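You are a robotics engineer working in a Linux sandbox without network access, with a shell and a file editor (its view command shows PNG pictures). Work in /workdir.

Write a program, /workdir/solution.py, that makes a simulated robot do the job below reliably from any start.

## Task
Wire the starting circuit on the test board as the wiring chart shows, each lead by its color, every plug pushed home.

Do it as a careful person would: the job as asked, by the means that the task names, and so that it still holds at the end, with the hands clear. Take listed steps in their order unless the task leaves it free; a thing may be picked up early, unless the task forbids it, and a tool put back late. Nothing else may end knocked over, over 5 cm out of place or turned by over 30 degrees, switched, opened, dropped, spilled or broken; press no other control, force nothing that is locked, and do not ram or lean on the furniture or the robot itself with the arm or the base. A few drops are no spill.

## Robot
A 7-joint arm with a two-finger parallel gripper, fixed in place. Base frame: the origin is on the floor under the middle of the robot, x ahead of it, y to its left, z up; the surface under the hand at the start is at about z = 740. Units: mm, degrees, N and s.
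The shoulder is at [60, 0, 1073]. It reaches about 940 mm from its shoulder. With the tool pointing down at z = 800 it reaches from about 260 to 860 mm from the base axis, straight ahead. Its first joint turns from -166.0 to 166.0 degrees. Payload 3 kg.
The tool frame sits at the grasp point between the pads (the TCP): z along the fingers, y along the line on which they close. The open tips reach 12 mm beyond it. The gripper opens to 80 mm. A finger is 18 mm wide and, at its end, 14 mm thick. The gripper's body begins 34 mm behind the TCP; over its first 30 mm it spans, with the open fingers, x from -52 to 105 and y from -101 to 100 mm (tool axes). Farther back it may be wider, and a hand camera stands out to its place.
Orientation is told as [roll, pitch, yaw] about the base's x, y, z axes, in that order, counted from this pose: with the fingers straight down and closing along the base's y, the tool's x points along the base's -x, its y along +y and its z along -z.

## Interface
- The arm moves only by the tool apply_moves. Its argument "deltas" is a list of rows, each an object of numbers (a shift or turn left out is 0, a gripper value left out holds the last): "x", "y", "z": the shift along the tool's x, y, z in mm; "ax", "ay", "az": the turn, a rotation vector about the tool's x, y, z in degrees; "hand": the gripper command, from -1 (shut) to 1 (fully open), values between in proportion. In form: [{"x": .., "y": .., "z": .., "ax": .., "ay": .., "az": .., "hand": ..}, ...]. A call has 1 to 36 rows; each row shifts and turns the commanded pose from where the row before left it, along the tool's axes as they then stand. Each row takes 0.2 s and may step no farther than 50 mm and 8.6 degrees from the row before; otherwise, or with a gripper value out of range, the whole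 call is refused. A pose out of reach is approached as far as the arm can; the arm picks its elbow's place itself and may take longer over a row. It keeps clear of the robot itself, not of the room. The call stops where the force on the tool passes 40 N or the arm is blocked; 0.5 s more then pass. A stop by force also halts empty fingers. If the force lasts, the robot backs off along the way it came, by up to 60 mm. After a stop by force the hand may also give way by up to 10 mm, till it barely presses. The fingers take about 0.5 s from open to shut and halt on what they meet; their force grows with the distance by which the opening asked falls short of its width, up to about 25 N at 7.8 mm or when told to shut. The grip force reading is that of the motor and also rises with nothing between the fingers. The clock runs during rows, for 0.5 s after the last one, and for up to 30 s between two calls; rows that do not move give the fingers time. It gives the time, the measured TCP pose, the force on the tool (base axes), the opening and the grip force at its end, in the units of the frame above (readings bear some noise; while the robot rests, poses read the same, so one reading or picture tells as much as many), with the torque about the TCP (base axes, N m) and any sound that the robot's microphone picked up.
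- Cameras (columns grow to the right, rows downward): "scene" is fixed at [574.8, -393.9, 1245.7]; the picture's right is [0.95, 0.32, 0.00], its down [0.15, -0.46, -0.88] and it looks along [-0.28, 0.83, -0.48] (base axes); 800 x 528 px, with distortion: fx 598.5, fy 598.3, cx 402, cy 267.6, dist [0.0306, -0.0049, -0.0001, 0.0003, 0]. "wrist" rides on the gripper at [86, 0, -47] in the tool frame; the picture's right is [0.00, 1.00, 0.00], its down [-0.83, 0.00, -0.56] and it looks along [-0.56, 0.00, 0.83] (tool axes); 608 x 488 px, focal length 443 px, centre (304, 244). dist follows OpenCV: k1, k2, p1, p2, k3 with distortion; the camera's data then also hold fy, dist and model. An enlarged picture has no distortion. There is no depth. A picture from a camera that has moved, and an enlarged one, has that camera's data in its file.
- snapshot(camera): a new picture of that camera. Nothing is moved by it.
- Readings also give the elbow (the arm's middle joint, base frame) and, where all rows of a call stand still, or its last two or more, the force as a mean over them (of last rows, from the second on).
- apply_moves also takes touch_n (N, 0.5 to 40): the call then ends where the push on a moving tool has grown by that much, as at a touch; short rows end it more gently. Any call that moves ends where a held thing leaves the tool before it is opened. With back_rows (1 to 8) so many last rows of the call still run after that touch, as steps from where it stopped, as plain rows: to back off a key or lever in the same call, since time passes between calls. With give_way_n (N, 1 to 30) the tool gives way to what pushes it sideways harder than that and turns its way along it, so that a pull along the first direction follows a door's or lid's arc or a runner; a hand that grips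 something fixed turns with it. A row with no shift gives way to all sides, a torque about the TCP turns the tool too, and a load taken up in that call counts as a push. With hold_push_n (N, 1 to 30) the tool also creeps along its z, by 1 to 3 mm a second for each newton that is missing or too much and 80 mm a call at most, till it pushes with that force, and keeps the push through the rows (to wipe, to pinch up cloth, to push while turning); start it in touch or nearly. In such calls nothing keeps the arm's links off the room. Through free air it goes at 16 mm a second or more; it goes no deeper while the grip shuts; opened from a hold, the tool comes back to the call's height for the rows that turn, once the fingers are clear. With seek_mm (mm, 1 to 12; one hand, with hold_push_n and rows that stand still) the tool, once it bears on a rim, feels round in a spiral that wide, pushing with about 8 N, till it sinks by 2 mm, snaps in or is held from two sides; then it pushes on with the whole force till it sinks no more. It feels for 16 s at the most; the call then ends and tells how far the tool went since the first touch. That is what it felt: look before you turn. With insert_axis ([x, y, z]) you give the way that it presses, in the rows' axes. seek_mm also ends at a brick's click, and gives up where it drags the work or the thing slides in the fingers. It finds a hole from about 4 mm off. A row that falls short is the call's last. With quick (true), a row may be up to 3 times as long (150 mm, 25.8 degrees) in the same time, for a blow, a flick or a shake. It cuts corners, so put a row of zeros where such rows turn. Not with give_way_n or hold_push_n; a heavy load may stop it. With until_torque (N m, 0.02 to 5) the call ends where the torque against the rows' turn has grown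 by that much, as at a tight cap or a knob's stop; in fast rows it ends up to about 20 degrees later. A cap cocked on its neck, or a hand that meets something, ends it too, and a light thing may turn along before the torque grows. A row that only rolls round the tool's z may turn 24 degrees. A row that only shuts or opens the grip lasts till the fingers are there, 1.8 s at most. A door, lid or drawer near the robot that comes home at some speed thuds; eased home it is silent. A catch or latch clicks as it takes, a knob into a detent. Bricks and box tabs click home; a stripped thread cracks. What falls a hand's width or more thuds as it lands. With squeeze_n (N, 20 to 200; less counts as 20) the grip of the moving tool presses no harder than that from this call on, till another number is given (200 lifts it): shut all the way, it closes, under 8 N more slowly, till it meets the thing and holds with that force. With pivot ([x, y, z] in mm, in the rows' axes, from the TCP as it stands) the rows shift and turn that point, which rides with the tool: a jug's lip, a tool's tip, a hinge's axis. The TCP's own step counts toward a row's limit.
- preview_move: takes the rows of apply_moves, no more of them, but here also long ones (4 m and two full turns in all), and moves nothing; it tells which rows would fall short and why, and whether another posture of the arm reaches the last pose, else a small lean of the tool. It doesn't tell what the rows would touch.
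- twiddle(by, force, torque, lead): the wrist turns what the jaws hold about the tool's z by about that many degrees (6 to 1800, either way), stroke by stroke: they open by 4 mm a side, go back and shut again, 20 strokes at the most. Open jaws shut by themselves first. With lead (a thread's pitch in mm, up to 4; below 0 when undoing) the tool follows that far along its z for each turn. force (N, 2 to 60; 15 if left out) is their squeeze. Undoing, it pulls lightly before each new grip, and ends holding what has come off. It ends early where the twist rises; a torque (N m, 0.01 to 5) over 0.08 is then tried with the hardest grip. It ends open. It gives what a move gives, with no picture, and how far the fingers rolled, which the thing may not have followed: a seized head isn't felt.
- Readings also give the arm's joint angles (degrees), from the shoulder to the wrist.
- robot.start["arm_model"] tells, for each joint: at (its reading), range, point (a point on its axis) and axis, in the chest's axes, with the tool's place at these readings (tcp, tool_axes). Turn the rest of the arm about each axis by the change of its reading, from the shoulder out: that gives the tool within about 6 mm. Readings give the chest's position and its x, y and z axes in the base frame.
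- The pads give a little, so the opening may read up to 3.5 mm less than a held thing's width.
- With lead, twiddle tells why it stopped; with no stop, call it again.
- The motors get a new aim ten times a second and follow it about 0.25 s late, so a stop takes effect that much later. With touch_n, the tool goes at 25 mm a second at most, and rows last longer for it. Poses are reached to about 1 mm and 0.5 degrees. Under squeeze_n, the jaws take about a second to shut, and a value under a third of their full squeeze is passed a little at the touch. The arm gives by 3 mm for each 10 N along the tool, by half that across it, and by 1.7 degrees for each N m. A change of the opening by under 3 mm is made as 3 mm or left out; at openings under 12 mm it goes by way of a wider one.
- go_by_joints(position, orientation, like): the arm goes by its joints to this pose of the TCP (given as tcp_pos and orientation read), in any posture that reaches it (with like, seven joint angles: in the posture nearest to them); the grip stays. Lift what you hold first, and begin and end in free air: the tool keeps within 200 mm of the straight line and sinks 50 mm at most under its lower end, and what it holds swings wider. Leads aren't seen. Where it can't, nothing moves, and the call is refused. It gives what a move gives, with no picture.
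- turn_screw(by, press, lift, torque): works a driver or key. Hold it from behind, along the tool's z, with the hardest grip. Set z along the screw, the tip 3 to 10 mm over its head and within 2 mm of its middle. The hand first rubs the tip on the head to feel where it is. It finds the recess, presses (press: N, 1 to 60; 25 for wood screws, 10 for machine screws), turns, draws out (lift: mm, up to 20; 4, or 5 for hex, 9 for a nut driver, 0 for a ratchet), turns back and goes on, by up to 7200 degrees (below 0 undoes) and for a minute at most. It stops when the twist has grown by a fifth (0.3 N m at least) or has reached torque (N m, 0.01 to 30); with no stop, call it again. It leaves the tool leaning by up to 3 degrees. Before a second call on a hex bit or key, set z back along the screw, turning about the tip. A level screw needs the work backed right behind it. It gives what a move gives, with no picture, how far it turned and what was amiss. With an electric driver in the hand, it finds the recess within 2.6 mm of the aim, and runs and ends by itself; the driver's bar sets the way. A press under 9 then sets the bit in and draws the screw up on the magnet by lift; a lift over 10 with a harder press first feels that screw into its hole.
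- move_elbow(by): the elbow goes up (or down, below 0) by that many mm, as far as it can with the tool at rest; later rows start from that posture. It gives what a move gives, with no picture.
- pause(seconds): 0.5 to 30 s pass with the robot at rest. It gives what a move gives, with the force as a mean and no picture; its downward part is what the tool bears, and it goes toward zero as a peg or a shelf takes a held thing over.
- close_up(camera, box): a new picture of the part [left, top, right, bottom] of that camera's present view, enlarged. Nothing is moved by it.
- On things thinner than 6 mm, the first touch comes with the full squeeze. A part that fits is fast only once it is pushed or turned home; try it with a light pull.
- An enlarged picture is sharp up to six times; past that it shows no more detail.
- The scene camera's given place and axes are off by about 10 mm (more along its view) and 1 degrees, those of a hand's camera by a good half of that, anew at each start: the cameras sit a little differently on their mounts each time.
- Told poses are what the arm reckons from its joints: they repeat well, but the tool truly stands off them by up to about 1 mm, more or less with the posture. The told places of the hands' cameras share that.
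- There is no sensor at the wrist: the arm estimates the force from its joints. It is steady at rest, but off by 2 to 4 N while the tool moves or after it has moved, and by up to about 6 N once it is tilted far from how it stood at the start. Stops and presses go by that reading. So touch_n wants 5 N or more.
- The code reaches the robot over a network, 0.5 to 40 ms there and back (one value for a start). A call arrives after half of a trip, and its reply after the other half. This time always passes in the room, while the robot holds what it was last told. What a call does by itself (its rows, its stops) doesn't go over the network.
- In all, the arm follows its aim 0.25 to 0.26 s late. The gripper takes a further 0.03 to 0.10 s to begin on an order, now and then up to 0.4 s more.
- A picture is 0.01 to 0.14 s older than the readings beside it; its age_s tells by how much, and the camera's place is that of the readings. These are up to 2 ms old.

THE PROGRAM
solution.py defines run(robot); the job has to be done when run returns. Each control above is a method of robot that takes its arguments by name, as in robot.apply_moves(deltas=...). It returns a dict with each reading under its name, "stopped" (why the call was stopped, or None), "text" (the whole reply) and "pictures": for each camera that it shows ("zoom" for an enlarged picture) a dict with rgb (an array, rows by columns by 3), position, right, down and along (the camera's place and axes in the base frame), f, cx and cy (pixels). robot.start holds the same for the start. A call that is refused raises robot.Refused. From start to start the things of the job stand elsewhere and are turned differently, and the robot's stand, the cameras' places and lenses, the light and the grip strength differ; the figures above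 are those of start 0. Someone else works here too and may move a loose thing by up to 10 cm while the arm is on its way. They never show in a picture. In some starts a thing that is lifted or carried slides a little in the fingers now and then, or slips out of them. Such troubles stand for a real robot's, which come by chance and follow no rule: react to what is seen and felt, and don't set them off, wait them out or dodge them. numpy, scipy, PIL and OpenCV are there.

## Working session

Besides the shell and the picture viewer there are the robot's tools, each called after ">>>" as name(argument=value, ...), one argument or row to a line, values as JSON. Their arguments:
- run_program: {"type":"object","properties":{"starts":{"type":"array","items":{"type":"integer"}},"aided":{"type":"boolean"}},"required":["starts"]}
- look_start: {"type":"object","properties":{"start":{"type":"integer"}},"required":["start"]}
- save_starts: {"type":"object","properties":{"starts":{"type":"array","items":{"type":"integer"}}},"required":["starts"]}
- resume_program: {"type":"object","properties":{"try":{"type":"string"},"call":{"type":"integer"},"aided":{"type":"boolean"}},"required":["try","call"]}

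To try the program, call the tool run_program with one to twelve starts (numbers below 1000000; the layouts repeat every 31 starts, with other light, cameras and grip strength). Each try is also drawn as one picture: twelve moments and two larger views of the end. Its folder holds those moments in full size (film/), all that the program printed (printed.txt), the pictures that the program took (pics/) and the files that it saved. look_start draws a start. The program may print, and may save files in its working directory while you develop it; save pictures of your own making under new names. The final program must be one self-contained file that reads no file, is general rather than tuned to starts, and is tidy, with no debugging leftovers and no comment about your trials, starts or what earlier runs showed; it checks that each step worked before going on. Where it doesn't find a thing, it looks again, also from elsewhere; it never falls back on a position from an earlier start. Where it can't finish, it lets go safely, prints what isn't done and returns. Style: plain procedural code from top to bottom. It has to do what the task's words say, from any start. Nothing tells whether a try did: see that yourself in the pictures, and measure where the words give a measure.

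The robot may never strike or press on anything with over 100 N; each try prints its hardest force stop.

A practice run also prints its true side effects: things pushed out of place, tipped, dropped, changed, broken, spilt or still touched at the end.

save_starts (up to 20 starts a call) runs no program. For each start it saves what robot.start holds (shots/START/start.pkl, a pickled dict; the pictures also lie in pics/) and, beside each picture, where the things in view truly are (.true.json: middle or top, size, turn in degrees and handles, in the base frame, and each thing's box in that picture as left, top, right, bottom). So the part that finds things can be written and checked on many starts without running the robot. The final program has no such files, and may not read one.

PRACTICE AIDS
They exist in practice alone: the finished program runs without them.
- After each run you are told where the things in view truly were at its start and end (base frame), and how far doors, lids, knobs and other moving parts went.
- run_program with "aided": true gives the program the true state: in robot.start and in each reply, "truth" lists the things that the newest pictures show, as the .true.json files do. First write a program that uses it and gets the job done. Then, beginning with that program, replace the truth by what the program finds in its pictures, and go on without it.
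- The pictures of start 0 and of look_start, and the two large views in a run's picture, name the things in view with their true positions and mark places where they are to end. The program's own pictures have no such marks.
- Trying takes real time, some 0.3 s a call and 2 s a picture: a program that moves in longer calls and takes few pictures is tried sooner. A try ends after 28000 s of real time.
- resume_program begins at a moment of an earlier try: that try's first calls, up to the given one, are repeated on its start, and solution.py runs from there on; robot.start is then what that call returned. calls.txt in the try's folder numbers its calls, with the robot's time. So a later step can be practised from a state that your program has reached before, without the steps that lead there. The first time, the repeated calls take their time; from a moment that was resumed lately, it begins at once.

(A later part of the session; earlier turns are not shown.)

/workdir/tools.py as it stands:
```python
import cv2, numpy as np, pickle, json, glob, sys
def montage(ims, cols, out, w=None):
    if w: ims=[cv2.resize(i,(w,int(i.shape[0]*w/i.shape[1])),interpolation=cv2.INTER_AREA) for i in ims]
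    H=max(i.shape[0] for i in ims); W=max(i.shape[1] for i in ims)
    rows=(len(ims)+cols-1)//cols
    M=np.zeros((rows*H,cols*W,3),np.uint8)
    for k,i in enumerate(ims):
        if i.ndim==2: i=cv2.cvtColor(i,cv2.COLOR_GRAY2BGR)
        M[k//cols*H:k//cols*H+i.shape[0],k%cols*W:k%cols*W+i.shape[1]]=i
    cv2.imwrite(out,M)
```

View /workdir/tmp/m1.png

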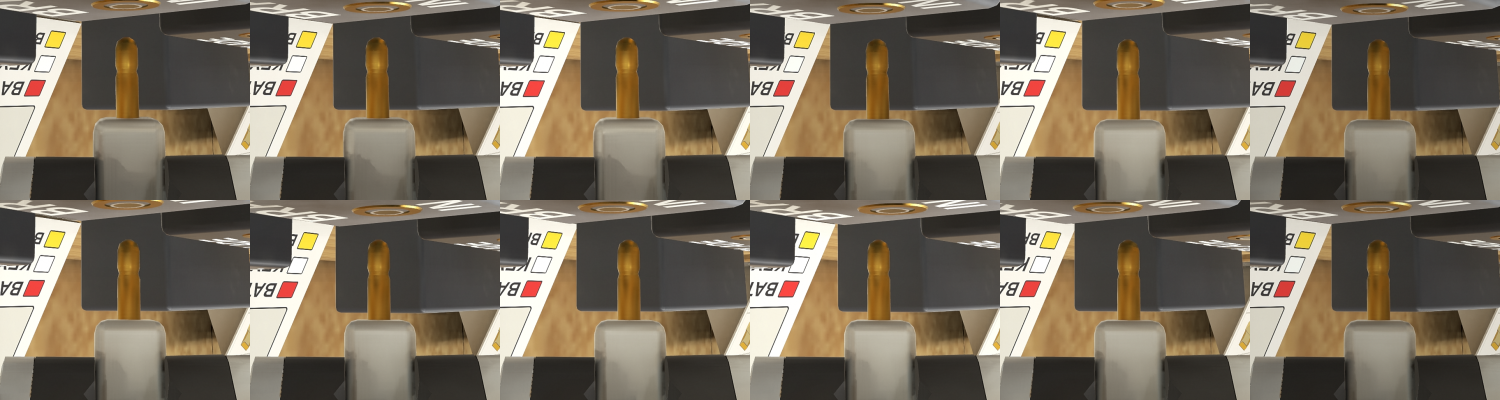

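```bash
cd /workdir
mkdir -p src; cat > src/10_head.py <<'E'
"""Wires the starting circuit on the test board.

Each plug is taken from the bench with the hand leaning over its cable, turned
upright, and pushed into its socket until it snaps.  Units: mm, degrees, N.

Board frame: origin on the bench under the middle of the board, u along the
board (left to right on the chart), v toward the chart, z up.
The hand's attitude is a heading (where its camera side points) and a tilt
about the closing line (above 0: camera side raised).
"""
import cv2
import numpy as np
from scipy.optimize import least_squares, minimize
from scipy.spatial.transform import Rotation

# The circuit as the chart gives it: colour and the two sockets.
CHART = {
    "black": ("SOLENOID GND", "BATTERY -"),
    "yellow": ("BLADE IN", "BRAKE OUT"),
    "red": ("KEY B", "BATTERY +"),
    "green": ("BLADE OUT", "SOLENOID COIL"),
    "white": ("BRAKE IN", "KEY S"),
}

# The board: socket mouths, and solid parts as (u0, u1, v0, v1, top).
SOCKETS = {
    "KEY B": (-133, -45, 42), "KEY S": (-91, -45, 42),
    "BLADE IN": (-21, -45, 42), "BLADE OUT": (21, -45, 42),
    "BRAKE IN": (91, -45, 42), "BRAKE OUT": (133, -45, 42),
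    "BATTERY +": (-116, 45, 64), "BATTERY -": (-74, 45, 64),
    "SOLENOID COIL": (54, 45, 48), "SOLENOID GND": (96, 45, 48),
}
PLATE = (-170, 170, -90, 90, 12)
DARK_BLOCKS = [(-142, -47, 23, 70, 64), (36, 115, 25, 68, 48), (-37, 37, -64, -21, 42)]
GREY_BLOCKS = [(-149, -75, -64, -21, 42), (75, 149, -64, -21, 42)]
FITTINGS = [(115, 149, 28, 63, 47), (149, 162, 33, 58, 35), (-122, -102, -93, -64, 38),
            (-13, 13, -86, -64, 40), (103, 121, -85, -64, 36)]
BENCH_Z = 740.0

UP = np.array([0.0, 0.0, 1.0])
TOOL_DOWN = np.diag([-1.0, 1.0, -1.0])

E
cat > src/20_geom.py <<'E'

# ---------------------------------------------------------------- geometry

def toward(angle):
    return np.array([np.cos(np.radians(angle)), np.sin(np.radians(angle)), 0.0])


def bearing(vector):
    return np.degrees(np.arctan2(vector[1], vector[0]))


def wrap(angle, middle=0.0):
    return (angle - middle + 180.0) % 360.0 - 180.0 + middle


def spin(angle):
    return np.column_stack([toward(angle), toward(angle + 90), UP])


def turned(rotation_vector):
    return cv2.Rodrigues(np.radians(np.asarray(rotation_vector, float)))[0]


def attitude(heading, tilt):
    sin, cos = np.sin(np.radians(tilt)), np.cos(np.radians(tilt))
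    x, z = cos * toward(heading) + sin * UP, sin * toward(heading) - cos * UP
    return np.column_stack([x, np.cross(z, x), z])


def from_board(board, points):
    """board is (x, y, z, yaw) of the board frame."""
    return np.asarray(points, float) @ spin(board[3]).T + board[:3]


def to_board(board, points):
    return (np.asarray(points, float) - board[:3]) @ spin(board[3])


def camera_of(picture, mount=np.zeros(6)):
    """Place and axes of a picture's camera, corrected by a shift and a turn of its mount."""
    axes = np.column_stack([picture["right"], picture["down"], picture["along"]])
    return np.asarray(picture["position"]) + axes @ mount[:3], axes @ turned(mount[3:])


def project(view, points):
    """Pixel indices (column, row) of base-frame points; far off the picture if behind it."""
    local = (np.asarray(points, float) - view["eye"]) @ view["axes"]
    x, y = (local[..., k] / np.maximum(local[..., 2], 1.0) for k in (0, 1))
    if "dist" in view:
        k1, k2, p1, p2, k3 = view["dist"]
        rr = np.minimum(x * x + y * y, 2.0)
        gain = 1 + rr * (k1 + rr * (k2 + rr * k3))
        x, y = (x * gain + 2 * p1 * x * y + p2 * (rr + 2 * x * x),
                y * gain + 2 * p2 * x * y + p1 * (rr + 2 * y * y))
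    return np.stack([view["f"] * x + view["cx"], view.get("fy", view["f"]) * y + view["cy"]], -1) - 0.5


def make_view(picture, mount=np.zeros(6)):
    eye, axes = camera_of(picture, mount)
    return dict(picture, eye=eye, axes=axes)


def sample(image, pixels, outside=0.0):
    pixels = np.clip(pixels, -1e4, 1e4).astype(np.float32)
    return cv2.remap(image, pixels, None, cv2.INTER_LINEAR, borderValue=(outside,) * 4)


def level_grid(middle, half, cell):
    """Square grid of level points; columns run along x and rows along y."""
    steps = np.arange(-round(half / cell), round(half / cell) + 1) * cell
    x, y = np.meshgrid(steps, steps)
    return np.stack([x, y, np.zeros_like(x)], -1) + middle


def ramp(value, zero, one):
    return np.clip((value - zero) / (one - zero), 0.0, 1.0)

E
cat > src/30_board.py <<'E'

# ---------------------------------------------------------------- finding the board

def log_colours(view):
    return np.log(view["rgb"].astype(np.float32) + 8.0)


def box_points(box, inset, pitch):
    u, v = np.meshgrid(np.arange(box[0] + inset, box[1] - inset + 1, pitch),
                       np.arange(box[2] + inset, box[3] - inset + 1, pitch))
    return np.column_stack([u.ravel(), v.ravel(), np.full(u.size, box[4])]).astype(float)


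def inside(box, points, margin=0.0):
    return ((points[..., 0] > box[0] - margin) & (points[..., 0] < box[1] + margin)
            & (points[..., 1] > box[2] - margin) & (points[..., 1] < box[3] + margin))


def search_board(view):
    """Best match of the board's pattern of dark blocks, pale plate and wood: (score, board)."""
    logs = cv2.GaussianBlur(log_colours(view), (0, 0), 1.0)
    warmth, light = logs[..., 0] - logs[..., 2], logs.mean(2)
    wooden = warmth > np.percentile(warmth, 55)
    grey = ramp(warmth - np.median(warmth[wooden]), -0.25, -0.45)
    light = light - np.median(light[wooden])
    plate = box_points(PLATE, 6, 8)
    for box in DARK_BLOCKS + GREY_BLOCKS + FITTINGS:
        plate = plate[~inside(box, plate, 10)]
    rim = box_points((-195, 195, -115, 115, 6), 0, 10)
    groups = [(box_points(box, 5, 6), grey * ramp(light, -0.1, -0.35), 0.12) for box in DARK_BLOCKS]
    groups += [(box_points(box, 5, 6), grey * ramp(light, 0.45, 0.25), 0.08) for box in GREY_BLOCKS]
    groups += [(plate, grey * ramp(light, -0.05, 0.15), 0.26), (rim[~inside(PLATE, rim, 8)], 1 - grey, 0.22)]
    cell, reach = 5.0, 48
    grid = level_grid(BENCH_Z * UP, 1000, cell)
    maps = [sample(image.astype(np.float32), project(view, grid + points[0, 2] * UP)) for points, image, _ in groups]
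    facing, distance = bearing(grid.transpose(2, 0, 1)).T.T - 90, np.hypot(grid[..., 0], grid[..., 1])
    best = (0.0, None)
    for yaw in range(-180, 180, 3):
        allowed = (np.abs(wrap(facing - yaw)) < 60) & (distance > 300) & (distance < 800) & (maps[0] + maps[-1] + maps[-2] > 0)
        if not allowed.any():
            continue
        total = 0.0
        for (points, _, weight), image in zip(groups, maps):
            kernel = np.zeros((2 * reach + 1, 2 * reach + 1), np.float32)
            cells = np.rint(points @ spin(yaw).T / cell).astype(int) + reach
            np.add.at(kernel, (cells[:, 1], cells[:, 0]), weight / len(points))
            total = total + cv2.filter2D(image, -1, kernel, borderType=cv2.BORDER_CONSTANT)
        top = np.unravel_index(np.argmax(total * allowed), total.shape)
        if total[top] > best[0]:
            best = (float(total[top]), np.append(grid[top], yaw))
    return best

E
cat > t_board.py <<'E'
from tools import *
import time
for f in sorted(glob.glob('src/[123]*.py')): exec(open(f).read())
for i in range(34):
    s=pickle.load(open(f'shots/{i}/start.pkl','rb'))
    t=json.load(open(f'shots/{i}/pics/000_scene.true.json'))['things']+json.load(open(f'shots/{i}/pics/000_wrist.true.json'))['things']
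    ch=[x for x in t if 'chart' in x['name']]
    t0=time.time();sc,b=search_board(make_view(s['pictures']['scene']));dt=time.time()-t0
    print(i,round(sc,2),b,'r',int(np.hypot(*b[:2])),'base',to_board(b,[0,0,0])[:2].round(),[(to_board(b,c['centre'])[:2].round(),wrap(c['yaw']-b[3]).item()) for c in ch[:1]],round(dt,1))
E
python3 t_board.py
```

```text
0 0.73 [325. 385. 740. -45.] r 503 base [  42. -502.] [(array([ 35., 279.]), 2.0)] 3.7
1 0.66 [ 285. -330.  740. -144.] r 436 base [  37. -434.] [(array([-50., 324.]), -7.0)] 3.3
2 0.71 [375. 380. 740. -48.] r 533 base [  31. -533.] [] 3.1
3 0.73 [385. 370. 740. -45.] r 533 base [ -11. -534.] [] 3.4
4 0.7 [435. 255. 740. -45.] r 504 base [-127. -488.] [(array([-60., 322.]), -9.0)] 3.3
5 0.74 [ 380. -265.  740. -132.] r 463 base [  57. -460.] [(array([ 50., 284.]), -12.0)] 4.0
6 0.72 [450.  65. 740. -90.] r 454 base [  65. -450.] [(array([ -3., 280.]), -2.0)] 3.7
7 0.77 [475. -80. 740. -87.] r 481 base [-105. -470.] [(array([ 10., 248.]), -13.0)] 4.0
8 0.75 [425. 385. 740. -45.] r 573 base [ -28. -573.] [] 3.6
9 0.7 [600. -75. 740. -90.] r 604 base [ -75. -600.] [] 2.9
10 0.76 [305. 405. 740. -45.] r 507 base [  71. -502.] [] 3.3
11 0.71 [285. 415. 740. -45.] r 503 base [  92. -495.] [(array([117., 350.]), 1.0)] 3.0
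12 0.69 [470. 115. 740. -90.] r 483 base [ 115. -470.] [(array([ 69., 279.]), -11.0)] 3.4
13 0.74 [625. -60. 740. -87.] r 627 base [ -93. -621.] [] 3.4
14 0.7 [300. 450. 740. -36.] r 540 base [  22. -540.] [] 3.2
15 0.69 [455.  60. 740. -90.] r 458 base [  60. -455.] [(array([ 99., 300.]), 5.0)] 2.9
16 0.7 [390. 350. 740. -45.] r 524 base [ -28. -523.] [(array([-56., 271.]), -1.0)] 2.7
17 0.71 [ 305. -345.  740. -135.] r 460 base [ -28. -460.] [(array([ 71., 312.]), -3.0)] 3.0
18 0.74 [445. 255. 740. -45.] r 512 base [-134. -495.] [] 3.4
19 0.73 [390. 350. 740. -42.] r 524 base [ -56. -521.] [(array([-52., 259.]), 0.0)] 3.2
20 0.71 [350. 430. 740. -45.] r 554 base [  57. -552.] [] 2.9
21 0.68 [350. 355. 740. -42.] r 498 base [ -23. -498.] [] 3.3
22 0.72 [350. 365. 740. -45.] r 505 base [  11. -506.] [(array([ 71., 322.]), 9.0)] 3.1
23 0.65 [385. 325. 740. -42.] r 503 base [ -69. -499.] [(array([129., 292.]), -5.0)] 2.8
24 0.68 [400. 335. 740. -42.] r 521 base [ -73. -517.] [] 2.9
25 0.73 [385. 320. 740. -45.] r 500 base [ -46. -499.] [(array([101., 293.]), -15.0)] 3.2
26 0.69 [400. 315. 740. -45.] r 509 base [ -60. -506.] [(array([ 76., 242.]), -7.0)] 3.3
27 0.74 [350. 385. 740. -45.] r 520 base [  25. -520.] [(array([-53., 276.]), -5.0)] 3.4
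28 0.69 [400. 375. 740. -48.] r 548 base [  11. -548.] [] 3.5
29 0.67 [565.   5. 740. -78.] r 565 base [-113. -554.] [] 2.7
30 0.75 [ 290. -330.  740. -135.] r 439 base [ -28. -438.] [(array([-36., 309.]), 7.0)] 3.8
31 0.71 [325. 365. 740. -45.] r 488 base [  28. -488.] [(array([ 21., 293.]), 2.0)] 3.2
32 0.68 [ 300. -320.  740. -135.] r 438 base [ -14. -438.] [] 4.0
33 0.7 [375. 350. 740. -48.] r 512 base [   9. -513.] [] 3.1
```

```bash
cd /workdir
python3 - <<'E'
from tools import *
for f in sorted(glob.glob('src/[123]*.py')): exec(open(f).read())
v=make_view(pickle.load(open('shots/0/start.pkl','rb'))['pictures']['scene'])
b=np.array([547,558,740,-43.])
uv=np.array([(527,81),(738,147),(613,349),(446,222)])
def f(x):
    w,v0,v1,h=x[:4]
    return np.r_[(project(v,from_board(b,[[-w,v1,h],[w,v1,h],[w,v0,0],[-w,v0,0]])+x[4:])-uv).ravel(),x[4:]/30,v0+96.5]
s=least_squares(f,[210,-96,0,265,0,0,0]);print(s.x.round(1),s.fun.round(1))
E
cat > src/40_arm.py <<'E'

# ---------------------------------------------------------------- the arm and its clearance

def arm_frames(arm, joints):
    """TCP, tool axes, and a point and the direction of each joint's axis."""
    turn, shift, points, axes = np.eye(3), np.array(arm["chest"], float), [], []
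    for point, axis, angle in zip(arm["point"], arm["axis"], joints - arm["at"]):
        points.append(turn @ point + shift)
        axes.append(turn @ axis)
        turn = turn @ turned(axis * angle)
        shift = points[-1] - turn @ point
    return turn @ arm["tcp"] + shift, turn @ arm["tool_axes"].T, np.array(points), np.array(axes)


def swing_of(position, heading):
    """Heading counted from the way back to the robot, in the turn that the last joint allows."""
    return wrap(heading - bearing(position) - 180.0, 45.0)


def posture(arm, position, heading, tilt):
    """Joint angles for a pose, elbow up, and how far they stay from limits and a straight wrist."""
    low, high = arm["range"].T
    joints = np.array([bearing(position), 10, 0, 130, 0, 55, -swing_of(position, heading)])
    for share in np.minimum(np.arange(1, 17) / 8, 1.0):
        tcp, axes, points, directions = arm_frames(arm, joints)
        miss = np.append((position - tcp) / 300, cv2.Rodrigues(attitude(heading, tilt * share) @ axes.T)[0])
        jacobian = np.vstack([np.cross(directions, tcp - points).T / 300, directions.T])
        inverse = jacobian.T @ np.linalg.inv(jacobian @ jacobian.T + 1e-3 * np.eye(6))
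        relax = -0.1 * ((2 * joints - low - high) / (high - low)) ** 5
        step = inverse @ miss + (np.eye(7) - inverse @ jacobian) @ relax
        joints = np.clip(joints + np.degrees(step) * min(1.0, 0.5 / np.abs(step).max()), low, high)
    if np.linalg.norm(arm_frames(arm, joints)[0] - position) > 3:
        return joints, -1.0
    return joints, min((joints - low).min(), (high - joints).min(), joints[5] - 5, joints[3] - 25)


def prism(outline, y0, y1, pitch=7.0):
    """Points on a solid of the hand: an outline in the tool's x-z plane, drawn along y."""
    outline = np.array(outline, float)
    edge = np.vstack([np.linspace(a, b, int(np.linalg.norm(b - a) / pitch) + 1, endpoint=False)
                      for a, b in zip(outline, np.roll(outline, -1, 0))])
    return np.array([(x, y, z) for y in np.linspace(y0, y1, int((y1 - y0) / pitch) + 2) for x, z in edge])


HAND = np.vstack([
    prism([(-20, -34), (20, -34), (30, -100), (-30, -100)], -102, 102),
    prism([(-52, -46), (-30, -46), (-30, -86), (-52, -86)], -18, 18),
    prism([(96, -50), (115, -75), (92, -90), (74, -65)], -15, 15),
    prism([(80, -72), (88, -84), (30, -108), (28, -94)], -7, 7),
    prism([(-36, -100), (36, -100), (36, -168), (-36, -168)], -94, 105, 12),
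    prism([(-48, -108), (48, -108), (50, -285), (-50, -285)], -45, 45, 14)])


def finger_points(opening):
    inner = opening / 2
    finger = np.vstack([prism([(-9, 12), (9, 12), (9, -8), (-9, -8)], inner, inner + 14, 4),
                        prism([(-10, -22), (10, -22), (10, -34), (-10, -34)], inner + 13, inner + 27, 5)])
    return np.vstack([finger, finger * [1, -1, 1]])


def board_solid(board, box):
    """A box of the board frame as a solid: (middle, axes, half sizes)."""
    middle = from_board(board, [(box[0] + box[1]) / 2, (box[2] + box[3]) / 2, box[4] / 2])
    return middle, spin(board[3]), np.array([box[1] - box[0], box[3] - box[2], box[4]]) / 2


def chart_solid(chart):
    foot, top = np.array(CHART_FACE, float)
    slope = np.append(0.0, top - foot) / np.linalg.norm(top - foot)
    axes = spin(chart[3]) @ np.column_stack([[1, 0, 0], np.cross(slope, [1, 0, 0]), slope])
    middle = from_board(chart, np.append(0.0, (foot + top) / 2)) + 10 * axes[:, 1]
    return middle, axes, np.array([CHART_WIDTH / 2 + 8, 18, np.linalg.norm(top - foot) / 2 + 8])


def distance_to(solids, points):
    """Distance of each point from the nearest solid, below 0 inside one."""
    nearest = np.full(len(points), np.inf)
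    for middle, axes, half in solids:
        over = np.abs((points - middle) @ axes) - half
        nearest = np.minimum(nearest, np.linalg.norm(np.maximum(over, 0), axis=1) + np.minimum(over.max(1), 0))
    return nearest


def fixed_solids(job):
    boxes = [PLATE] + DARK_BLOCKS + GREY_BLOCKS + FITTINGS
    for u, v, z in (SOCKETS[name] for name in job["seated"]):
        boxes.append((u - 7, u + 7, v - 7, v + 7, z + 27))
        boxes.append((u - 3, u + 3, v - 3, v + 3, z + 40))
    return [board_solid(job["board"], box) for box in boxes] + [chart_solid(job["chart"])]


def room_at(job, solids, position, heading, tilt, opening):
    """Clearance of the fingers, clearance of the hand and arm, and the joints' margin at a pose."""
    axes = attitude(heading, tilt)
    joints, margin = posture(job["arm"], position, heading, tilt)
    points = arm_frames(job["arm"], joints)[2]
    forearm = np.linspace(points[4], points[3], 8)
    links = min(distance_to(solids, forearm).min(), forearm[:, 2].min() - job["board"][2]) - 80
    hand = distance_to(solids, HAND @ axes.T + position).min()
    return distance_to(solids, finger_points(opening) @ axes.T + position).min(), min(hand, links), margin


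# ---------------------------------------------------------------- moving

def tool_pose(job):
    reading = job["reading"]
    return (np.array(reading["tcp_pos"], float),
            Rotation.from_euler("xyz", reading["orientation"], degrees=True).as_matrix() @ TOOL_DOWN)


def tool_state(job):
    """The present position, heading and tilt."""
    position, axes = tool_pose(job)
    return position, bearing(axes[:, 1]) + 90, np.degrees(np.arctan2(axes[2, 0], -axes[2, 2]))


def rows_through(position, axes, poses):
    rows = []
    for next_position, next_axes in poses:
        shift = axes.T @ (next_position - position)
        turn = Rotation.from_matrix(axes.T @ next_axes).as_rotvec(degrees=True)
        rows.append(dict(zip(("x", "y", "z", "ax", "ay", "az"), map(float, [*shift, *turn]))))
        position, axes = next_position, next_axes
    return rows


def path_through(state, goals, step):
    """States, a row apart, from state through the goals; the heading keeps within the last joint's turn."""
    path = []
    for goal in goals:
        start = np.array([*state[0], swing_of(*state[:2]), state[2]])
        change = np.array([*goal[0], swing_of(*goal[:2]), goal[2]]) - start
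        sweep = abs(change[3] + wrap(bearing(goal[0]) - bearing(state[0])))
        count = int(max(np.linalg.norm(change[:3]) / step, np.hypot(sweep, change[4]) / 6.5)) + 1
        for point in start + np.outer(np.arange(1, count + 1) / count, change):
            path.append((point[:3], point[3] + bearing(point) + 180, point[4]))
        state = goal
    return path


def send(job, rows, **options):
    """Runs rows and notes what was heard; True if all of them ran."""
    for first in range(0, len(rows), 36):
        job["reading"] = job["robot"].apply_moves(deltas=rows[first:first + 36], **options)
        job["heard"] += " " + str(job["reading"].get("heard", ""))
        dbg_move(job, rows[first:first + 36], options)  # DBG
        if job["reading"]["stopped"]:
            return False
    return True


def rows_to(job, goals, step=35.0):
    path = path_through(tool_state(job), goals, step)
    return rows_through(*tool_pose(job), [(p, attitude(heading, tilt)) for p, heading, tilt in path])


def move(job, *goals, step=35.0, opening=None, **options):
    """Moves through goals, each (position, heading, tilt); True on arrival."""
    rows = rows_to(job, goals, step)
    if opening is not None:
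        rows[0]["hand"] = opening / 40.0 - 1.0
    return send(job, rows, **options) and np.linalg.norm(tool_pose(job)[0] - goals[-1][0]) < 8


def shift(job, vector, step=35.0, **options):
    """Shifts the commanded pose, whatever load the tool bears."""
    count = int(np.linalg.norm(vector) / step) + 1
    row = dict(zip("xyz", map(float, tool_pose(job)[1].T @ vector / count)))
    return send(job, [row] * count, **options)


def set_grip(job, opening):
    send(job, [{"hand": opening / 40.0 - 1.0}])
    return job["reading"]["grip_width"]


def in_reach(job, goals):
    rows = rows_to(job, goals, 45.0)
    return "would fall short" not in job["robot"].preview_move(deltas=rows[:36])


def travel(job, goal, opening=None):
    """Takes the empty hand to goal: up, across above the leads and the chart, and down."""
    position, heading, tilt = tool_state(job)
    near = np.linalg.norm((goal[0] - position)[:2]) < 25 and abs(wrap(goal[1] - heading)) < 15 and abs(goal[2] - tilt) < 15
    if near:
        return move(job, goal, opening=opening)
    height = BENCH_Z + (CRUISE if "chart" in job else 340)
    while True:
        start = (np.append(position[:2], max(position[2], height)), heading, tilt)
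        end = (np.append(goal[0][:2], max(goal[0][2], height)), *goal[1:])
        if height >= BENCH_Z + 340 or all(
                distance_to([chart_solid(job["chart"])], HAND @ attitude(h, t).T + p).min() > 25
                for p, h, t in path_through(start, [end], 35.0)):
            break
        height += 40
    if not move(job, start):
        return False
    if not move(job, end, opening=opening) and not reset_posture(job, end):
        return False
    return move(job, goal)


def reset_posture(job, goal):
    """Goes by the joints to the elbow-up posture of a pose high over the bench."""
    position = np.append(goal[0][:2], max(goal[0][2], BENCH_Z + 380))
    shift(job, UP * max(0.0, BENCH_Z + 380 - tool_pose(job)[0][2]))
    angles = Rotation.from_matrix(attitude(*goal[1:]) @ TOOL_DOWN).as_euler("xyz", degrees=True)
    try:
        job["reading"] = job["robot"].go_by_joints(position=position.tolist(), orientation=angles.tolist(),
                                                   like=posture(job["arm"], position, *goal[1:])[0].tolist())
    except job["robot"].Refused:
        return False
    return not job["reading"]["stopped"] and move(job, goal)


def photograph(job, box=None):
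    """A view of the wrist camera, enlarged if a box is given."""
    if box is None:
        picture = job["robot"].snapshot(camera="wrist")["pictures"]["wrist"]
    else:
        picture = job["robot"].close_up(camera="wrist", box=[int(edge) for edge in box])["pictures"]["zoom"]
    dbg_picture(job, picture)  # DBG
    return make_view(picture, job["mount"])


def viewpoint(job, target, distance, swing=0.0, tilt=34.0):
    """The goal at which the wrist camera looks at target from that distance."""
    heading = bearing(target) + 180 + swing
    return target - attitude(heading, tilt) @ (job["eye"] + distance * job["gaze"]), heading, tilt

E
cat > src/45_calib.py <<'E'

# ---------------------------------------------------------------- measuring the board

def ring_response(view, middle, half, cell=0.25):
    """How well a socket's brass ring fits at each point of a level grid round middle."""
    logs = log_colours(view)
    grid = level_grid(middle, half + 9, cell)
    patch = sample(logs[..., 0] - logs[..., 2], project(view, grid), np.nan)
    if np.isnan(patch).any():
        return None
    patch = ramp(patch - np.percentile(patch, 30), 0.05, 0.6).astype(np.float32)
    radius = np.linalg.norm(level_grid(np.zeros(3), 9, cell), axis=2)
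    ring, rest = (radius > 4.0) & (radius < 6.25), (radius < 3.6) | (radius > 6.6) & (radius < 8.0)
    return cv2.matchTemplate(patch, (ring / ring.sum() - rest / rest.sum()).astype(np.float32), cv2.TM_CCORR)


def find_ring(view, middle, half):
    """The pixel of the ring's middle, if one shows within half of where it is expected."""
    cell = 0.25
    response = ring_response(view, middle, half, cell)
    if response is None or response.max() < 0.4:
        return None
    row, column = np.unravel_index(response.argmax(), response.shape)
    if min(row, column) == 0 or max(row, column) == len(response) - 1:
        return None
    weight = np.maximum(response - 0.9 * response.max(), 0)
    return project(view, np.tensordot(weight, level_grid(middle, half, cell), 2) / weight.sum())


def fit_board(job, sightings):
    """Fits the board's pose and the wrist camera's mount to ring sightings (view, socket, pixel)."""
    def misses(values):
        rows = [(project(make_view(view, values[4:]), from_board(values[:4], SOCKETS[name])) - pixel)
                * np.linalg.norm(view["eye"] - job["board"][:3]) / view["f"] / 0.4 for view, name, pixel in sightings]
        return np.concatenate(rows + [values[4:7] / 6, values[7:] / 0.8, [(values[2] - BENCH_Z) / 10]])

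    fit = least_squares(misses, np.append(job["board"], job["mount"]), loss="soft_l1", x_scale=[1, 1, 1, .3, 1, 1, 1, .2, .2, .2])
    job["board"], job["mount"] = fit.x[:4], fit.x[4:]
    return 0.4 * np.percentile(np.abs(fit.fun[:-7]), 80)


def locate_board(job):
    """Finds the board roughly, in the scene camera or else by sweeping the bench with the wrist camera."""
    robot = job["robot"]
    score, board = search_board(make_view(robot.snapshot(camera="scene")["pictures"]["scene"]))
    first = bearing(tool_pose(job)[0])
    targets = [board[:3]] if score > 0.55 else []
    targets += [520 * toward(first + turn) + BENCH_Z * UP for turn in (0, 35, -35, 70, -70)]
    for target in targets:
        goal = viewpoint(job, target, 470)
        if not (reset_posture(job, goal) or travel(job, goal)):
            continue
        score, board = search_board(photograph(job))
        dbg("board", score, board)  # DBG
        if score > 0.6:
            job["board"] = board
            if measure_board(job):
                return True
    return False


def measure_board(job):
    """Sights the sockets from several sides, which fixes both the board and the camera's mount."""
    sightings = []
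    for u, distance, swing, tilt in ((0, 340, 0, 34), (-70, 290, -80, 20), (70, 290, 30, 45),
                                     (60, 270, 90, -10), (0, 300, 170, 0), (-70, 270, 110, -5)):
        if not travel(job, viewpoint(job, from_board(job["board"], [u, 0, 45]), distance, swing, tilt)):
            continue
        view = photograph(job)
        for half in (13, 4):
            seen = [(view, name, find_ring(make_view(view, job["mount"]), from_board(job["board"], place), half))
                    for name, place in SOCKETS.items()]
            seen = [sighting for sighting in seen if sighting[2] is not None]
            if len(sightings + seen) < 4:
                return False
            error = fit_board(job, sightings + seen)
        sightings += seen
        dbg("rings", len(seen), error, job["board"], job["mount"])  # DBG
    return len(sightings) >= 20 and error < 1.0


def locate_chart(job):
    """Finds the chart, which stands behind the board and which the hand has to keep off."""
    across, up = (g.ravel() for g in np.meshgrid(np.linspace(-1, 1, 15), np.linspace(0, 1, 9)))
    rim = (np.abs(across) == 1) | (up == 0) | (up == 1)
    foot, top = np.array(CHART_FACE, float)

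    def face(grow):
        share = up[rim] + (2 * up[rim] - 1) * grow / np.linalg.norm(top - foot)
        return np.column_stack([across[rim] * (CHART_WIDTH / 2 + grow), foot + np.outer(share, top - foot)])

    for u in (30, -60, 120):
        if not travel(job, viewpoint(job, from_board(job["board"], [u, 270, 90]), 560, 0, 2)):
            continue
        view = photograph(job)
        logs = log_colours(view)
        warmth = logs[..., 0] - logs[..., 2]
        paper = ramp(warmth - np.percentile(warmth, 75), -0.25, -0.45) * ramp(logs.mean(2) - np.median(logs), -0.3, 0.0)
        paper = cv2.GaussianBlur(paper.astype(np.float32), (0, 0), 2.0)
        charts = np.array([np.append(from_board(job["board"], [a, b, 0]), job["board"][3] + c)
                           for a in range(-200, 201, 8) for b in range(200, 421, 6) for c in range(-30, 31, 2)])
        inner, outer = (sample(paper, project(view, np.array([from_board(chart, points) for chart in charts]).reshape(1000 if False else 51, -1, 3)), np.nan)
                        .reshape(len(charts), -1) for points in (face(-6), face(6)))
        scores = np.nan_to_num(inner - outer).mean(1)
        dbg("chart", scores.max(), charts[scores.argmax()])  # DBG
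        if scores.max() > 0.3:
            job["chart"] = charts[scores.argmax()]
            return True
    return False

E
sed -i 's/reshape(1000 if False else 51, -1, 3)/reshape(51 * 37, -1, 3)/' src/45_calib.py
cat > src/15_dbg.py <<'E'
import pickle, time  # DBG
DBG = {"n": 0, "log": open("log.txt", "w")}  # DBG
def dbg(*a):  # DBG
    print(*[np.round(x, 2).tolist() if isinstance(x, (np.ndarray, float, np.floating)) else x for x in a], file=DBG["log"], flush=True)  # DBG
def dbg_move(job, rows, options):  # DBG
    r = job["reading"]; p, h, t = tool_state(job)  # DBG
    dbg("   mv t=%.1f n=%d" % (r["t"], len(rows)), np.round(to_board(job["board"], p) if "board" in job else p, 1), "sw %.0f tilt %.0f" % (swing_of(p, h), t), "F", r["force"], "w", r["grip_width"], np.round(r["joint angles"]).astype(int).tolist(), r.get("heard", ""), (r["stopped"] or "")[:90])  # DBG
def dbg_picture(job, picture):  # DBG
    DBG["n"] += 1  # DBG
    truth = None  # DBG
    pickle.dump(dict(pic={k: v for k, v in picture.items() if k != "rgb"}, reading={k: v for k, v in job["reading"].items() if k != "pictures"}, job={k: v for k, v in job.items() if k in ("board", "mount", "chart", "seated", "grey")}), open("v%03d.pkl" % DBG["n"], "wb"))  # DBG
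    cv2.imwrite("v%03d.png" % DBG["n"], picture["rgb"][..., ::-1])  # DBG
    dbg("   pic", DBG["n"])  # DBG
E
cat > src/90_run.py <<'E'

# ---------------------------------------------------------------- the job

def new_job(robot):
    start = robot.start
    job = {"robot": robot, "reading": start, "heard": "", "mount": np.zeros(6), "seated": {}}
    job["arm"] = {key: np.array(value) for key, value in start["arm_model"].items()}
    job["arm"]["chest"] = start["chest position"]
    position, axes = tool_pose(job)
    wrist = start["pictures"]["wrist"]
    job["eye"], job["gaze"] = axes.T @ (wrist["position"] - position), axes.T @ wrist["along"]
    return job


def run(robot):
    job = new_job(robot)
    print(locate_board(job), locate_chart(job))
    for u in (-330, 330):
        travel(job, viewpoint(job, from_board(job["board"], [u, 0, 0]), 450))
        photograph(job)
E
python3 - <<'E'
s=open('src/10_head.py').read()
s=s.replace('BENCH_Z = 740.0\n','''BENCH_Z = 740.0

# The chart's face: its width, and (v, z) of its foot and top in its own frame.
CHART_WIDTH = 420.0
CHART_FACE = ((-96, 0), (17, 265))

CRUISE = 220.0  # height of the TCP over the bench at which the empty hand travels
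''')
open('src/10_head.py','w').write(s)
E
cat src/*.py > solution.py
```

```text
[219.  -96.5  63.8 258.5  -6.5   4.2   8.8] [-2.9  1.9  2.4 -0.9 -0.  -4.1 -0.6  5.1 -0.2  0.1  0.3 -0. ]
```

```bash
cd /workdir; sed -i 's/(17, 265))/(55, 263))/' src/10_head.py; cat src/*.py > solution.py
```

```text
(no output)
```

>>> run_program(
  starts=[1,7,12,13,24,25],
)

```text
start 1: the program ran to its end; ended at 61 s after 41 calls; force stops 0; side effects: none; picture: runs/012_start1/film.png
truly, at the start (base frame, mm): red jumper lead middle [425.0, -129.0, 743.0]; red bullet plug middle [351.0, -25.0, 746.0], turned -135.0 degrees; red bullet plug middle [320.0, -56.0, 746.0], turned -135.0 degrees; white jumper lead middle [159.0, -682.0, 743.0]; white bullet plug middle [110.0, -564.0, 746.0], turned -147.0 degrees; white bullet plug middle [73.0, -588.0, 746.0], turned -147.0 degrees; yellow jumper lead middle [389.0, -221.0, 787.0]; yellow bullet plug middle [332.0, -123.0, 746.0], turned -139.0 degrees; yellow bullet plug middle [299.0, -152.0, 746.0], turned -139.0 degrees; green jumper lead middle [789.0, -41.0, 743.0]; green bullet plug middle [667.0, -4.0, 746.0], turned -97.0 degrees; green bullet plug middle [662.0, -48.0, 746.0], turned -97.0 degrees; black jumper lead middle [82.0, -471.0, 743.0]; black bullet plug middle [68.0, -344.0, 746.0], turned -164.0 degrees; black bullet plug middle [26.0, -357.0, 746.0], turned -164.0 degrees; wiring chart middle [516.0, -563.0, 873.0], turned -151.0 degrees
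truly, at the end (base frame, mm): red jumper lead middle [425.0, -129.0, 743.0]; red bullet plug middle [351.0, -25.0, 746.0], turned -135.0 degrees; red bullet plug middle [320.0, -56.0, 746.0], turned -135.0 degrees; white jumper lead middle [159.0, -682.0, 743.0]; white bullet plug middle [110.0, -564.0, 746.0], turned -147.0 degrees; white bullet plug middle [73.0, -588.0, 746.0], turned -147.0 degrees; yellow jumper lead middle [389.0, -221.0, 787.0]; yellow bullet plug middle [332.0, -123.0, 746.0], turned -139.0 degrees; yellow bullet plug middle [299.0, -152.0, 746.0], turned -139.0 degrees; green jumper lead middle [789.0, -41.0, 743.0]; green bullet plug middle [667.0, -4.0, 746.0], turned -97.0 degrees; green bullet plug middle [662.0, -48.0, 746.0], turned -97.0 degrees; black jumper lead middle [82.0, -471.0, 743.0]; black bullet plug middle [68.0, -344.0, 746.0], turned -164.0 degrees; black bullet plug middle [26.0, -357.0, 746.0], turned -164.0 degrees
True True

start 7: the program ran to its end; ended at 61 s after 42 calls; force stops 0; side effects: none; picture: runs/012_start7/film.png
truly, at the start (base frame, mm): red jumper lead middle [396.0, 105.0, 743.0]; red bullet plug middle [279.0, 155.0, 746.0], turned -103.0 degrees; red bullet plug middle [269.0, 112.0, 746.0], turned -103.0 degrees; white jumper lead middle [551.0, -440.0, 743.0]; white bullet plug middle [425.0, -437.0, 746.0], turned -82.0 degrees; white bullet plug middle [430.0, -480.0, 746.0], turned -78.0 degrees; yellow jumper lead middle [551.0, 87.0, 743.0]; yellow bullet plug middle [440.0, 147.0, 746.0], turned -113.0 degrees; yellow bullet plug middle [423.0, 106.0, 746.0], turned -113.0 degrees; green jumper lead middle [463.0, 298.0, 743.0]; green bullet plug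 middle [341.0, 334.0, 746.0], turned -96.0 degrees; green bullet plug middle [336.0, 291.0, 746.0], turned -96.0 degrees; black jumper lead middle [585.0, -374.0, 743.0]; black bullet plug middle [457.0, -346.0, 746.0], turned -96.0 degrees; black bullet plug middle [464.0, -378.0, 746.0], turned -101.0 degrees; wiring chart middle [723.0, -77.0, 873.0], turned -100.0 degrees
truly, at the end (base frame, mm): red jumper lead middle [396.0, 105.0, 743.0]; red bullet plug middle [279.0, 155.0, 746.0], turned -103.0 degrees; red bullet plug middle [269.0, 112.0, 746.0], turned -103.0 degrees; white jumper lead middle [551.0, -440.0, 743.0]; white bullet plug middle [425.0, -437.0, 746.0], turned -82.0 degrees; white bullet plug middle [430.0, -480.0, 746.0], turned -78.0 degrees; yellow jumper lead middle [551.0, 87.0, 743.0]; yellow bullet plug middle [440.0, 147.0, 746.0], turned -113.0 degrees; yellow bullet plug middle [423.0, 106.0, 746.0], turned -113.0 degrees; green jumper lead middle [463.0, 298.0, 743.0]; green bullet plug middle [341.0, 334.0, 746.0], turned -96.0 degrees; green bullet plug middle [336.0, 291.0, 746.0], turned -96.0 degrees; black jumper lead middle [585.0, -374.0, 743.0]; black bullet plug middle [457.0, -346.0, 746.0], turned -96.0 degrees; black bullet plug middle [464.0, -378.0, 746.0], turned -101.0 degrees
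True True

start 12: the program ran to its end; ended at 61 s after 41 calls; force stops 0; side effects: none; picture: runs/012_start12/film.png
truly, at the start (base frame, mm): red jumper lead middle [466.0, 348.0, 743.0]; red bullet plug middle [372.0, 435.0, 746.0], turned -123.0 degrees; red bullet plug middle [348.0, 398.0, 746.0], turned -123.0 degrees; white jumper lead middle [568.0, -353.0, 743.0]; white bullet plug middle [461.0, -283.0, 746.0], turned -113.0 degrees; white bullet plug middle [444.0, -324.0, 746.0], turned -113.0 degrees; yellow jumper lead middle [374.0, 152.0, 772.0]; yellow bullet plug middle [295.0, 243.0, 746.0], turned -128.0 degrees; yellow bullet plug middle [268.0, 209.0, 746.0], turned -128.0 degrees; green jumper lead middle [358.0, 446.0, 745.0]; green bullet plug middle [291.0, 390.0, 746.0], turned -89.0 degrees; green bullet plug middle [292.0, 346.0, 746.0], turned -89.0 degrees; black jumper lead middle [429.0, -109.0, 743.0]; black bullet plug middle [301.0, -81.0, 746.0], turned -83.0 degrees; black bullet plug middle [307.0, -125.0, 746.0], turned -83.0 degrees; wiring chart middle [749.0, 46.0, 873.0], turned -101.0 degrees
truly, at the end (base frame, mm): red jumper lead middle [466.0, 348.0, 743.0]; red bullet plug middle [372.0, 435.0, 746.0], turned -123.0 degrees; red bullet plug middle [348.0, 398.0, 746.0], turned -123.0 degrees; white jumper lead middle [568.0, -353.0, 743.0]; white bullet plug middle [461.0, -283.0, 746.0], turned -113.0 degrees; white bullet plug middle [444.0, -324.0, 746.0], turned -113.0 degrees; yellow jumper lead middle [374.0, 152.0, 772.0]; yellow bullet plug middle [295.0, 243.0, 746.0], turned -128.0 degrees; yellow bullet plug middle [268.0, 209.0, 746.0], turned -128.0 degrees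; green jumper lead middle [358.0, 446.0, 745.0]; green bullet plug middle [291.0, 390.0, 746.0], turned -89.0 degrees; green bullet plug middle [292.0, 346.0, 746.0], turned -89.0 degrees; black jumper lead middle [429.0, -109.0, 743.0]; black bullet plug middle [301.0, -81.0, 746.0], turned -83.0 degrees; black bullet plug middle [307.0, -125.0, 746.0], turned -83.0 degrees
True True

start 13: the program ran to its end; ended at 63 s after 41 calls; force stops 0; side effects: none; picture: runs/012_start13/film.png
truly, at the start (base frame, mm): red jumper lead middle [554.0, 207.0, 743.0]; red bullet plug middle [450.0, 280.0, 746.0], turned -115.0 degrees; red bullet plug middle [431.0, 241.0, 746.0], turned -115.0 degrees; white jumper lead middle [713.0, -332.0, 743.0]; white bullet plug middle [588.0, -305.0, 746.0], turned -92.0 degrees; white bullet plug middle [586.0, -349.0, 746.0], turned -92.0 degrees; yellow jumper lead middle [561.0, 65.0, 769.0]; yellow bullet plug middle [471.0, 138.0, 746.0], turned -121.0 degrees; yellow bullet plug middle [448.0, 101.0, 746.0], turned -121.0 degrees; green jumper lead middle [754.0, 333.0, 743.0]; green bullet plug middle [627.0, 342.0, 746.0], turned -84.0 degrees; green bullet plug middle [632.0, 299.0, 746.0], turned -84.0 degrees; black jumper lead middle [539.0, -253.0, 749.0]; black bullet plug middle [456.0, -169.0, 746.0], turned -125.0 degrees; black bullet plug middle [431.0, -205.0, 746.0], turned -125.0 degrees
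truly, at the end (base frame, mm): red jumper lead middle [554.0, 207.0, 743.0]; red bullet plug middle [450.0, 280.0, 746.0], turned -115.0 degrees; red bullet plug middle [431.0, 241.0, 746.0], turned -115.0 degrees; white jumper lead middle [713.0, -332.0, 743.0]; white bullet plug middle [588.0, -305.0, 746.0], turned -92.0 degrees; white bullet plug middle [586.0, -349.0, 746.0], turned -92.0 degrees; yellow jumper lead middle [561.0, 65.0, 769.0]; yellow bullet plug middle [471.0, 138.0, 746.0], turned -121.0 degrees; yellow bullet plug middle [448.0, 101.0, 746.0], turned -121.0 degrees; green jumper lead middle [754.0, 333.0, 743.0]; green bullet plug middle [627.0, 342.0, 746.0], turned -84.0 degrees; green bullet plug middle [632.0, 299.0, 746.0], turned -84.0 degrees; black jumper lead middle [539.0, -253.0, 749.0]; black bullet plug middle [456.0, -169.0, 746.0], turned -125.0 degrees; black bullet plug middle [431.0, -205.0, 746.0], turned -125.0 degrees
True True

start 24: the program ran to its end; ended at 63 s after 43 calls; force stops 0; side effects: none; picture: runs/012_start24/film.png
truly, at the start (base frame, mm): red jumper lead middle [147.0, 574.0, 743.0]; red bullet plug middle [40.0, 504.0, 746.0], turned -47.0 degrees; red bullet plug middle [71.0, 472.0, 746.0], turned -47.0 degrees; white jumper lead middle [612.0, 179.0, 743.0]; white bullet plug middle [529.0, 83.0, 746.0], turned -31.0 degrees; white bullet plug middle [566.0, 60.0, 746.0], turned -31.0 degrees; yellow jumper lead middle [220.0, 471.0, 743.0]; yellow bullet plug middle [158.0, 380.0, 746.0], turned -49.0 degrees; yellow bullet plug middle [187.0, 347.0, 746.0], turned -49.0 degrees; green jumper lead middle [130.0, 653.0, 743.0]; green bullet plug middle [8.0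, 616.0, 746.0], turned -63.0 degrees; green bullet plug middle [28.0, 576.0, 746.0], turned -63.0 degrees; black jumper lead middle [509.0, 204.0, 743.0]; black bullet plug middle [389.0, 160.0, 746.0], turned -60.0 degrees; black bullet plug middle [412.0, 122.0, 746.0], turned -60.0 degrees
truly, at the end (base frame, mm): red jumper lead middle [147.0, 574.0, 743.0]; red bullet plug middle [40.0, 504.0, 746.0], turned -47.0 degrees; red bullet plug middle [71.0, 472.0, 746.0], turned -47.0 degrees; white jumper lead middle [612.0, 179.0, 743.0]; white bullet plug middle [529.0, 83.0, 746.0], turned -31.0 degrees; white bullet plug middle [566.0, 60.0, 746.0], turned -31.0 degrees; yellow jumper lead middle [220.0, 471.0, 743.0]; yellow bullet plug middle [158.0, 380.0, 746.0], turned -49.0 degrees; yellow bullet plug middle [187.0, 347.0, 746.0], turned -49.0 degrees; green jumper lead middle [130.0, 653.0, 743.0]; green bullet plug middle [8.0, 616.0, 746.0], turned -63.0 degrees; green bullet plug middle [28.0, 576.0, 746.0], turned -63.0 degrees; black jumper lead middle [509.0, 204.0, 743.0]; black bullet plug middle [389.0, 160.0, 746.0], turned -60.0 degrees; black bullet plug middle [412.0, 122.0, 746.0], turned -60.0 degrees
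True True

start 25: the program ran to its end; ended at 58 s after 39 calls; force stops 0; side effects: none; picture: runs/012_start25/film.png
truly, at the start (base frame, mm): red jumper lead middle [207.0, 564.0, 743.0]; red bullet plug middle [106.0, 485.0, 746.0], turned -42.0 degrees; red bullet plug middle [139.0, 455.0, 746.0], turned -42.0 degrees; white jumper lead middle [521.0, 98.0, 743.0]; white bullet plug middle [398.0, 56.0, 746.0], turned -49.0 degrees; white bullet plug middle [426.0, 23.0, 746.0], turned -49.0 degrees; yellow jumper lead middle [222.0, 413.0, 743.0]; yellow bullet plug middle [130.0, 335.0, 746.0], turned -53.0 degrees; yellow bullet plug middle [157.0, 300.0, 746.0], turned -53.0 degrees; green jumper lead middle [83.0, 496.0, 743.0]; green bullet plug middle [73.0, 419.0, 746.0], turned -54.0 degrees; green bullet plug middle [99.0, 383.0, 746.0], turned -54.0 degrees; black jumper lead middle [645.0, 216.0, 743.0]; black bullet plug middle [574.0, 153.0, 746.0], turned -26.0 degrees; black bullet plug middle [614.0, 133.0, 746.0], turned -26.0 degrees; wiring chart middle [664.0, 456.0, 873.0], turned -60.0 degrees
truly, at the end (base frame, mm): red jumper lead middle [207.0, 564.0, 743.0]; red bullet plug middle [106.0, 485.0, 746.0], turned -42.0 degrees; red bullet plug middle [139.0, 455.0, 746.0], turned -42.0 degrees; white jumper lead middle [521.0, 98.0, 743.0]; white bullet plug middle [398.0, 56.0, 746.0], turned -49.0 degrees; white bullet plug middle [426.0, 23.0, 746.0], turned -49.0 degrees; yellow jumper lead middle [222.0, 413.0, 743.0]; yellow bullet plug middle [130.0, 335.0, 746.0], turned -53.0 degrees; yellow bullet plug middle [157.0, 300.0, 746.0], turned -53.0 degrees; green jumper lead middle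 [83.0, 496.0, 743.0]; green bullet plug middle [73.0, 419.0, 746.0], turned -54.0 degrees; green bullet plug middle [99.0, 383.0, 746.0], turned -54.0 degrees; black jumper lead middle [645.0, 216.0, 743.0]; black bullet plug middle [574.0, 153.0, 746.0], turned -26.0 degrees; black bullet plug middle [614.0, 133.0, 746.0], turned -26.0 degrees
True True
```

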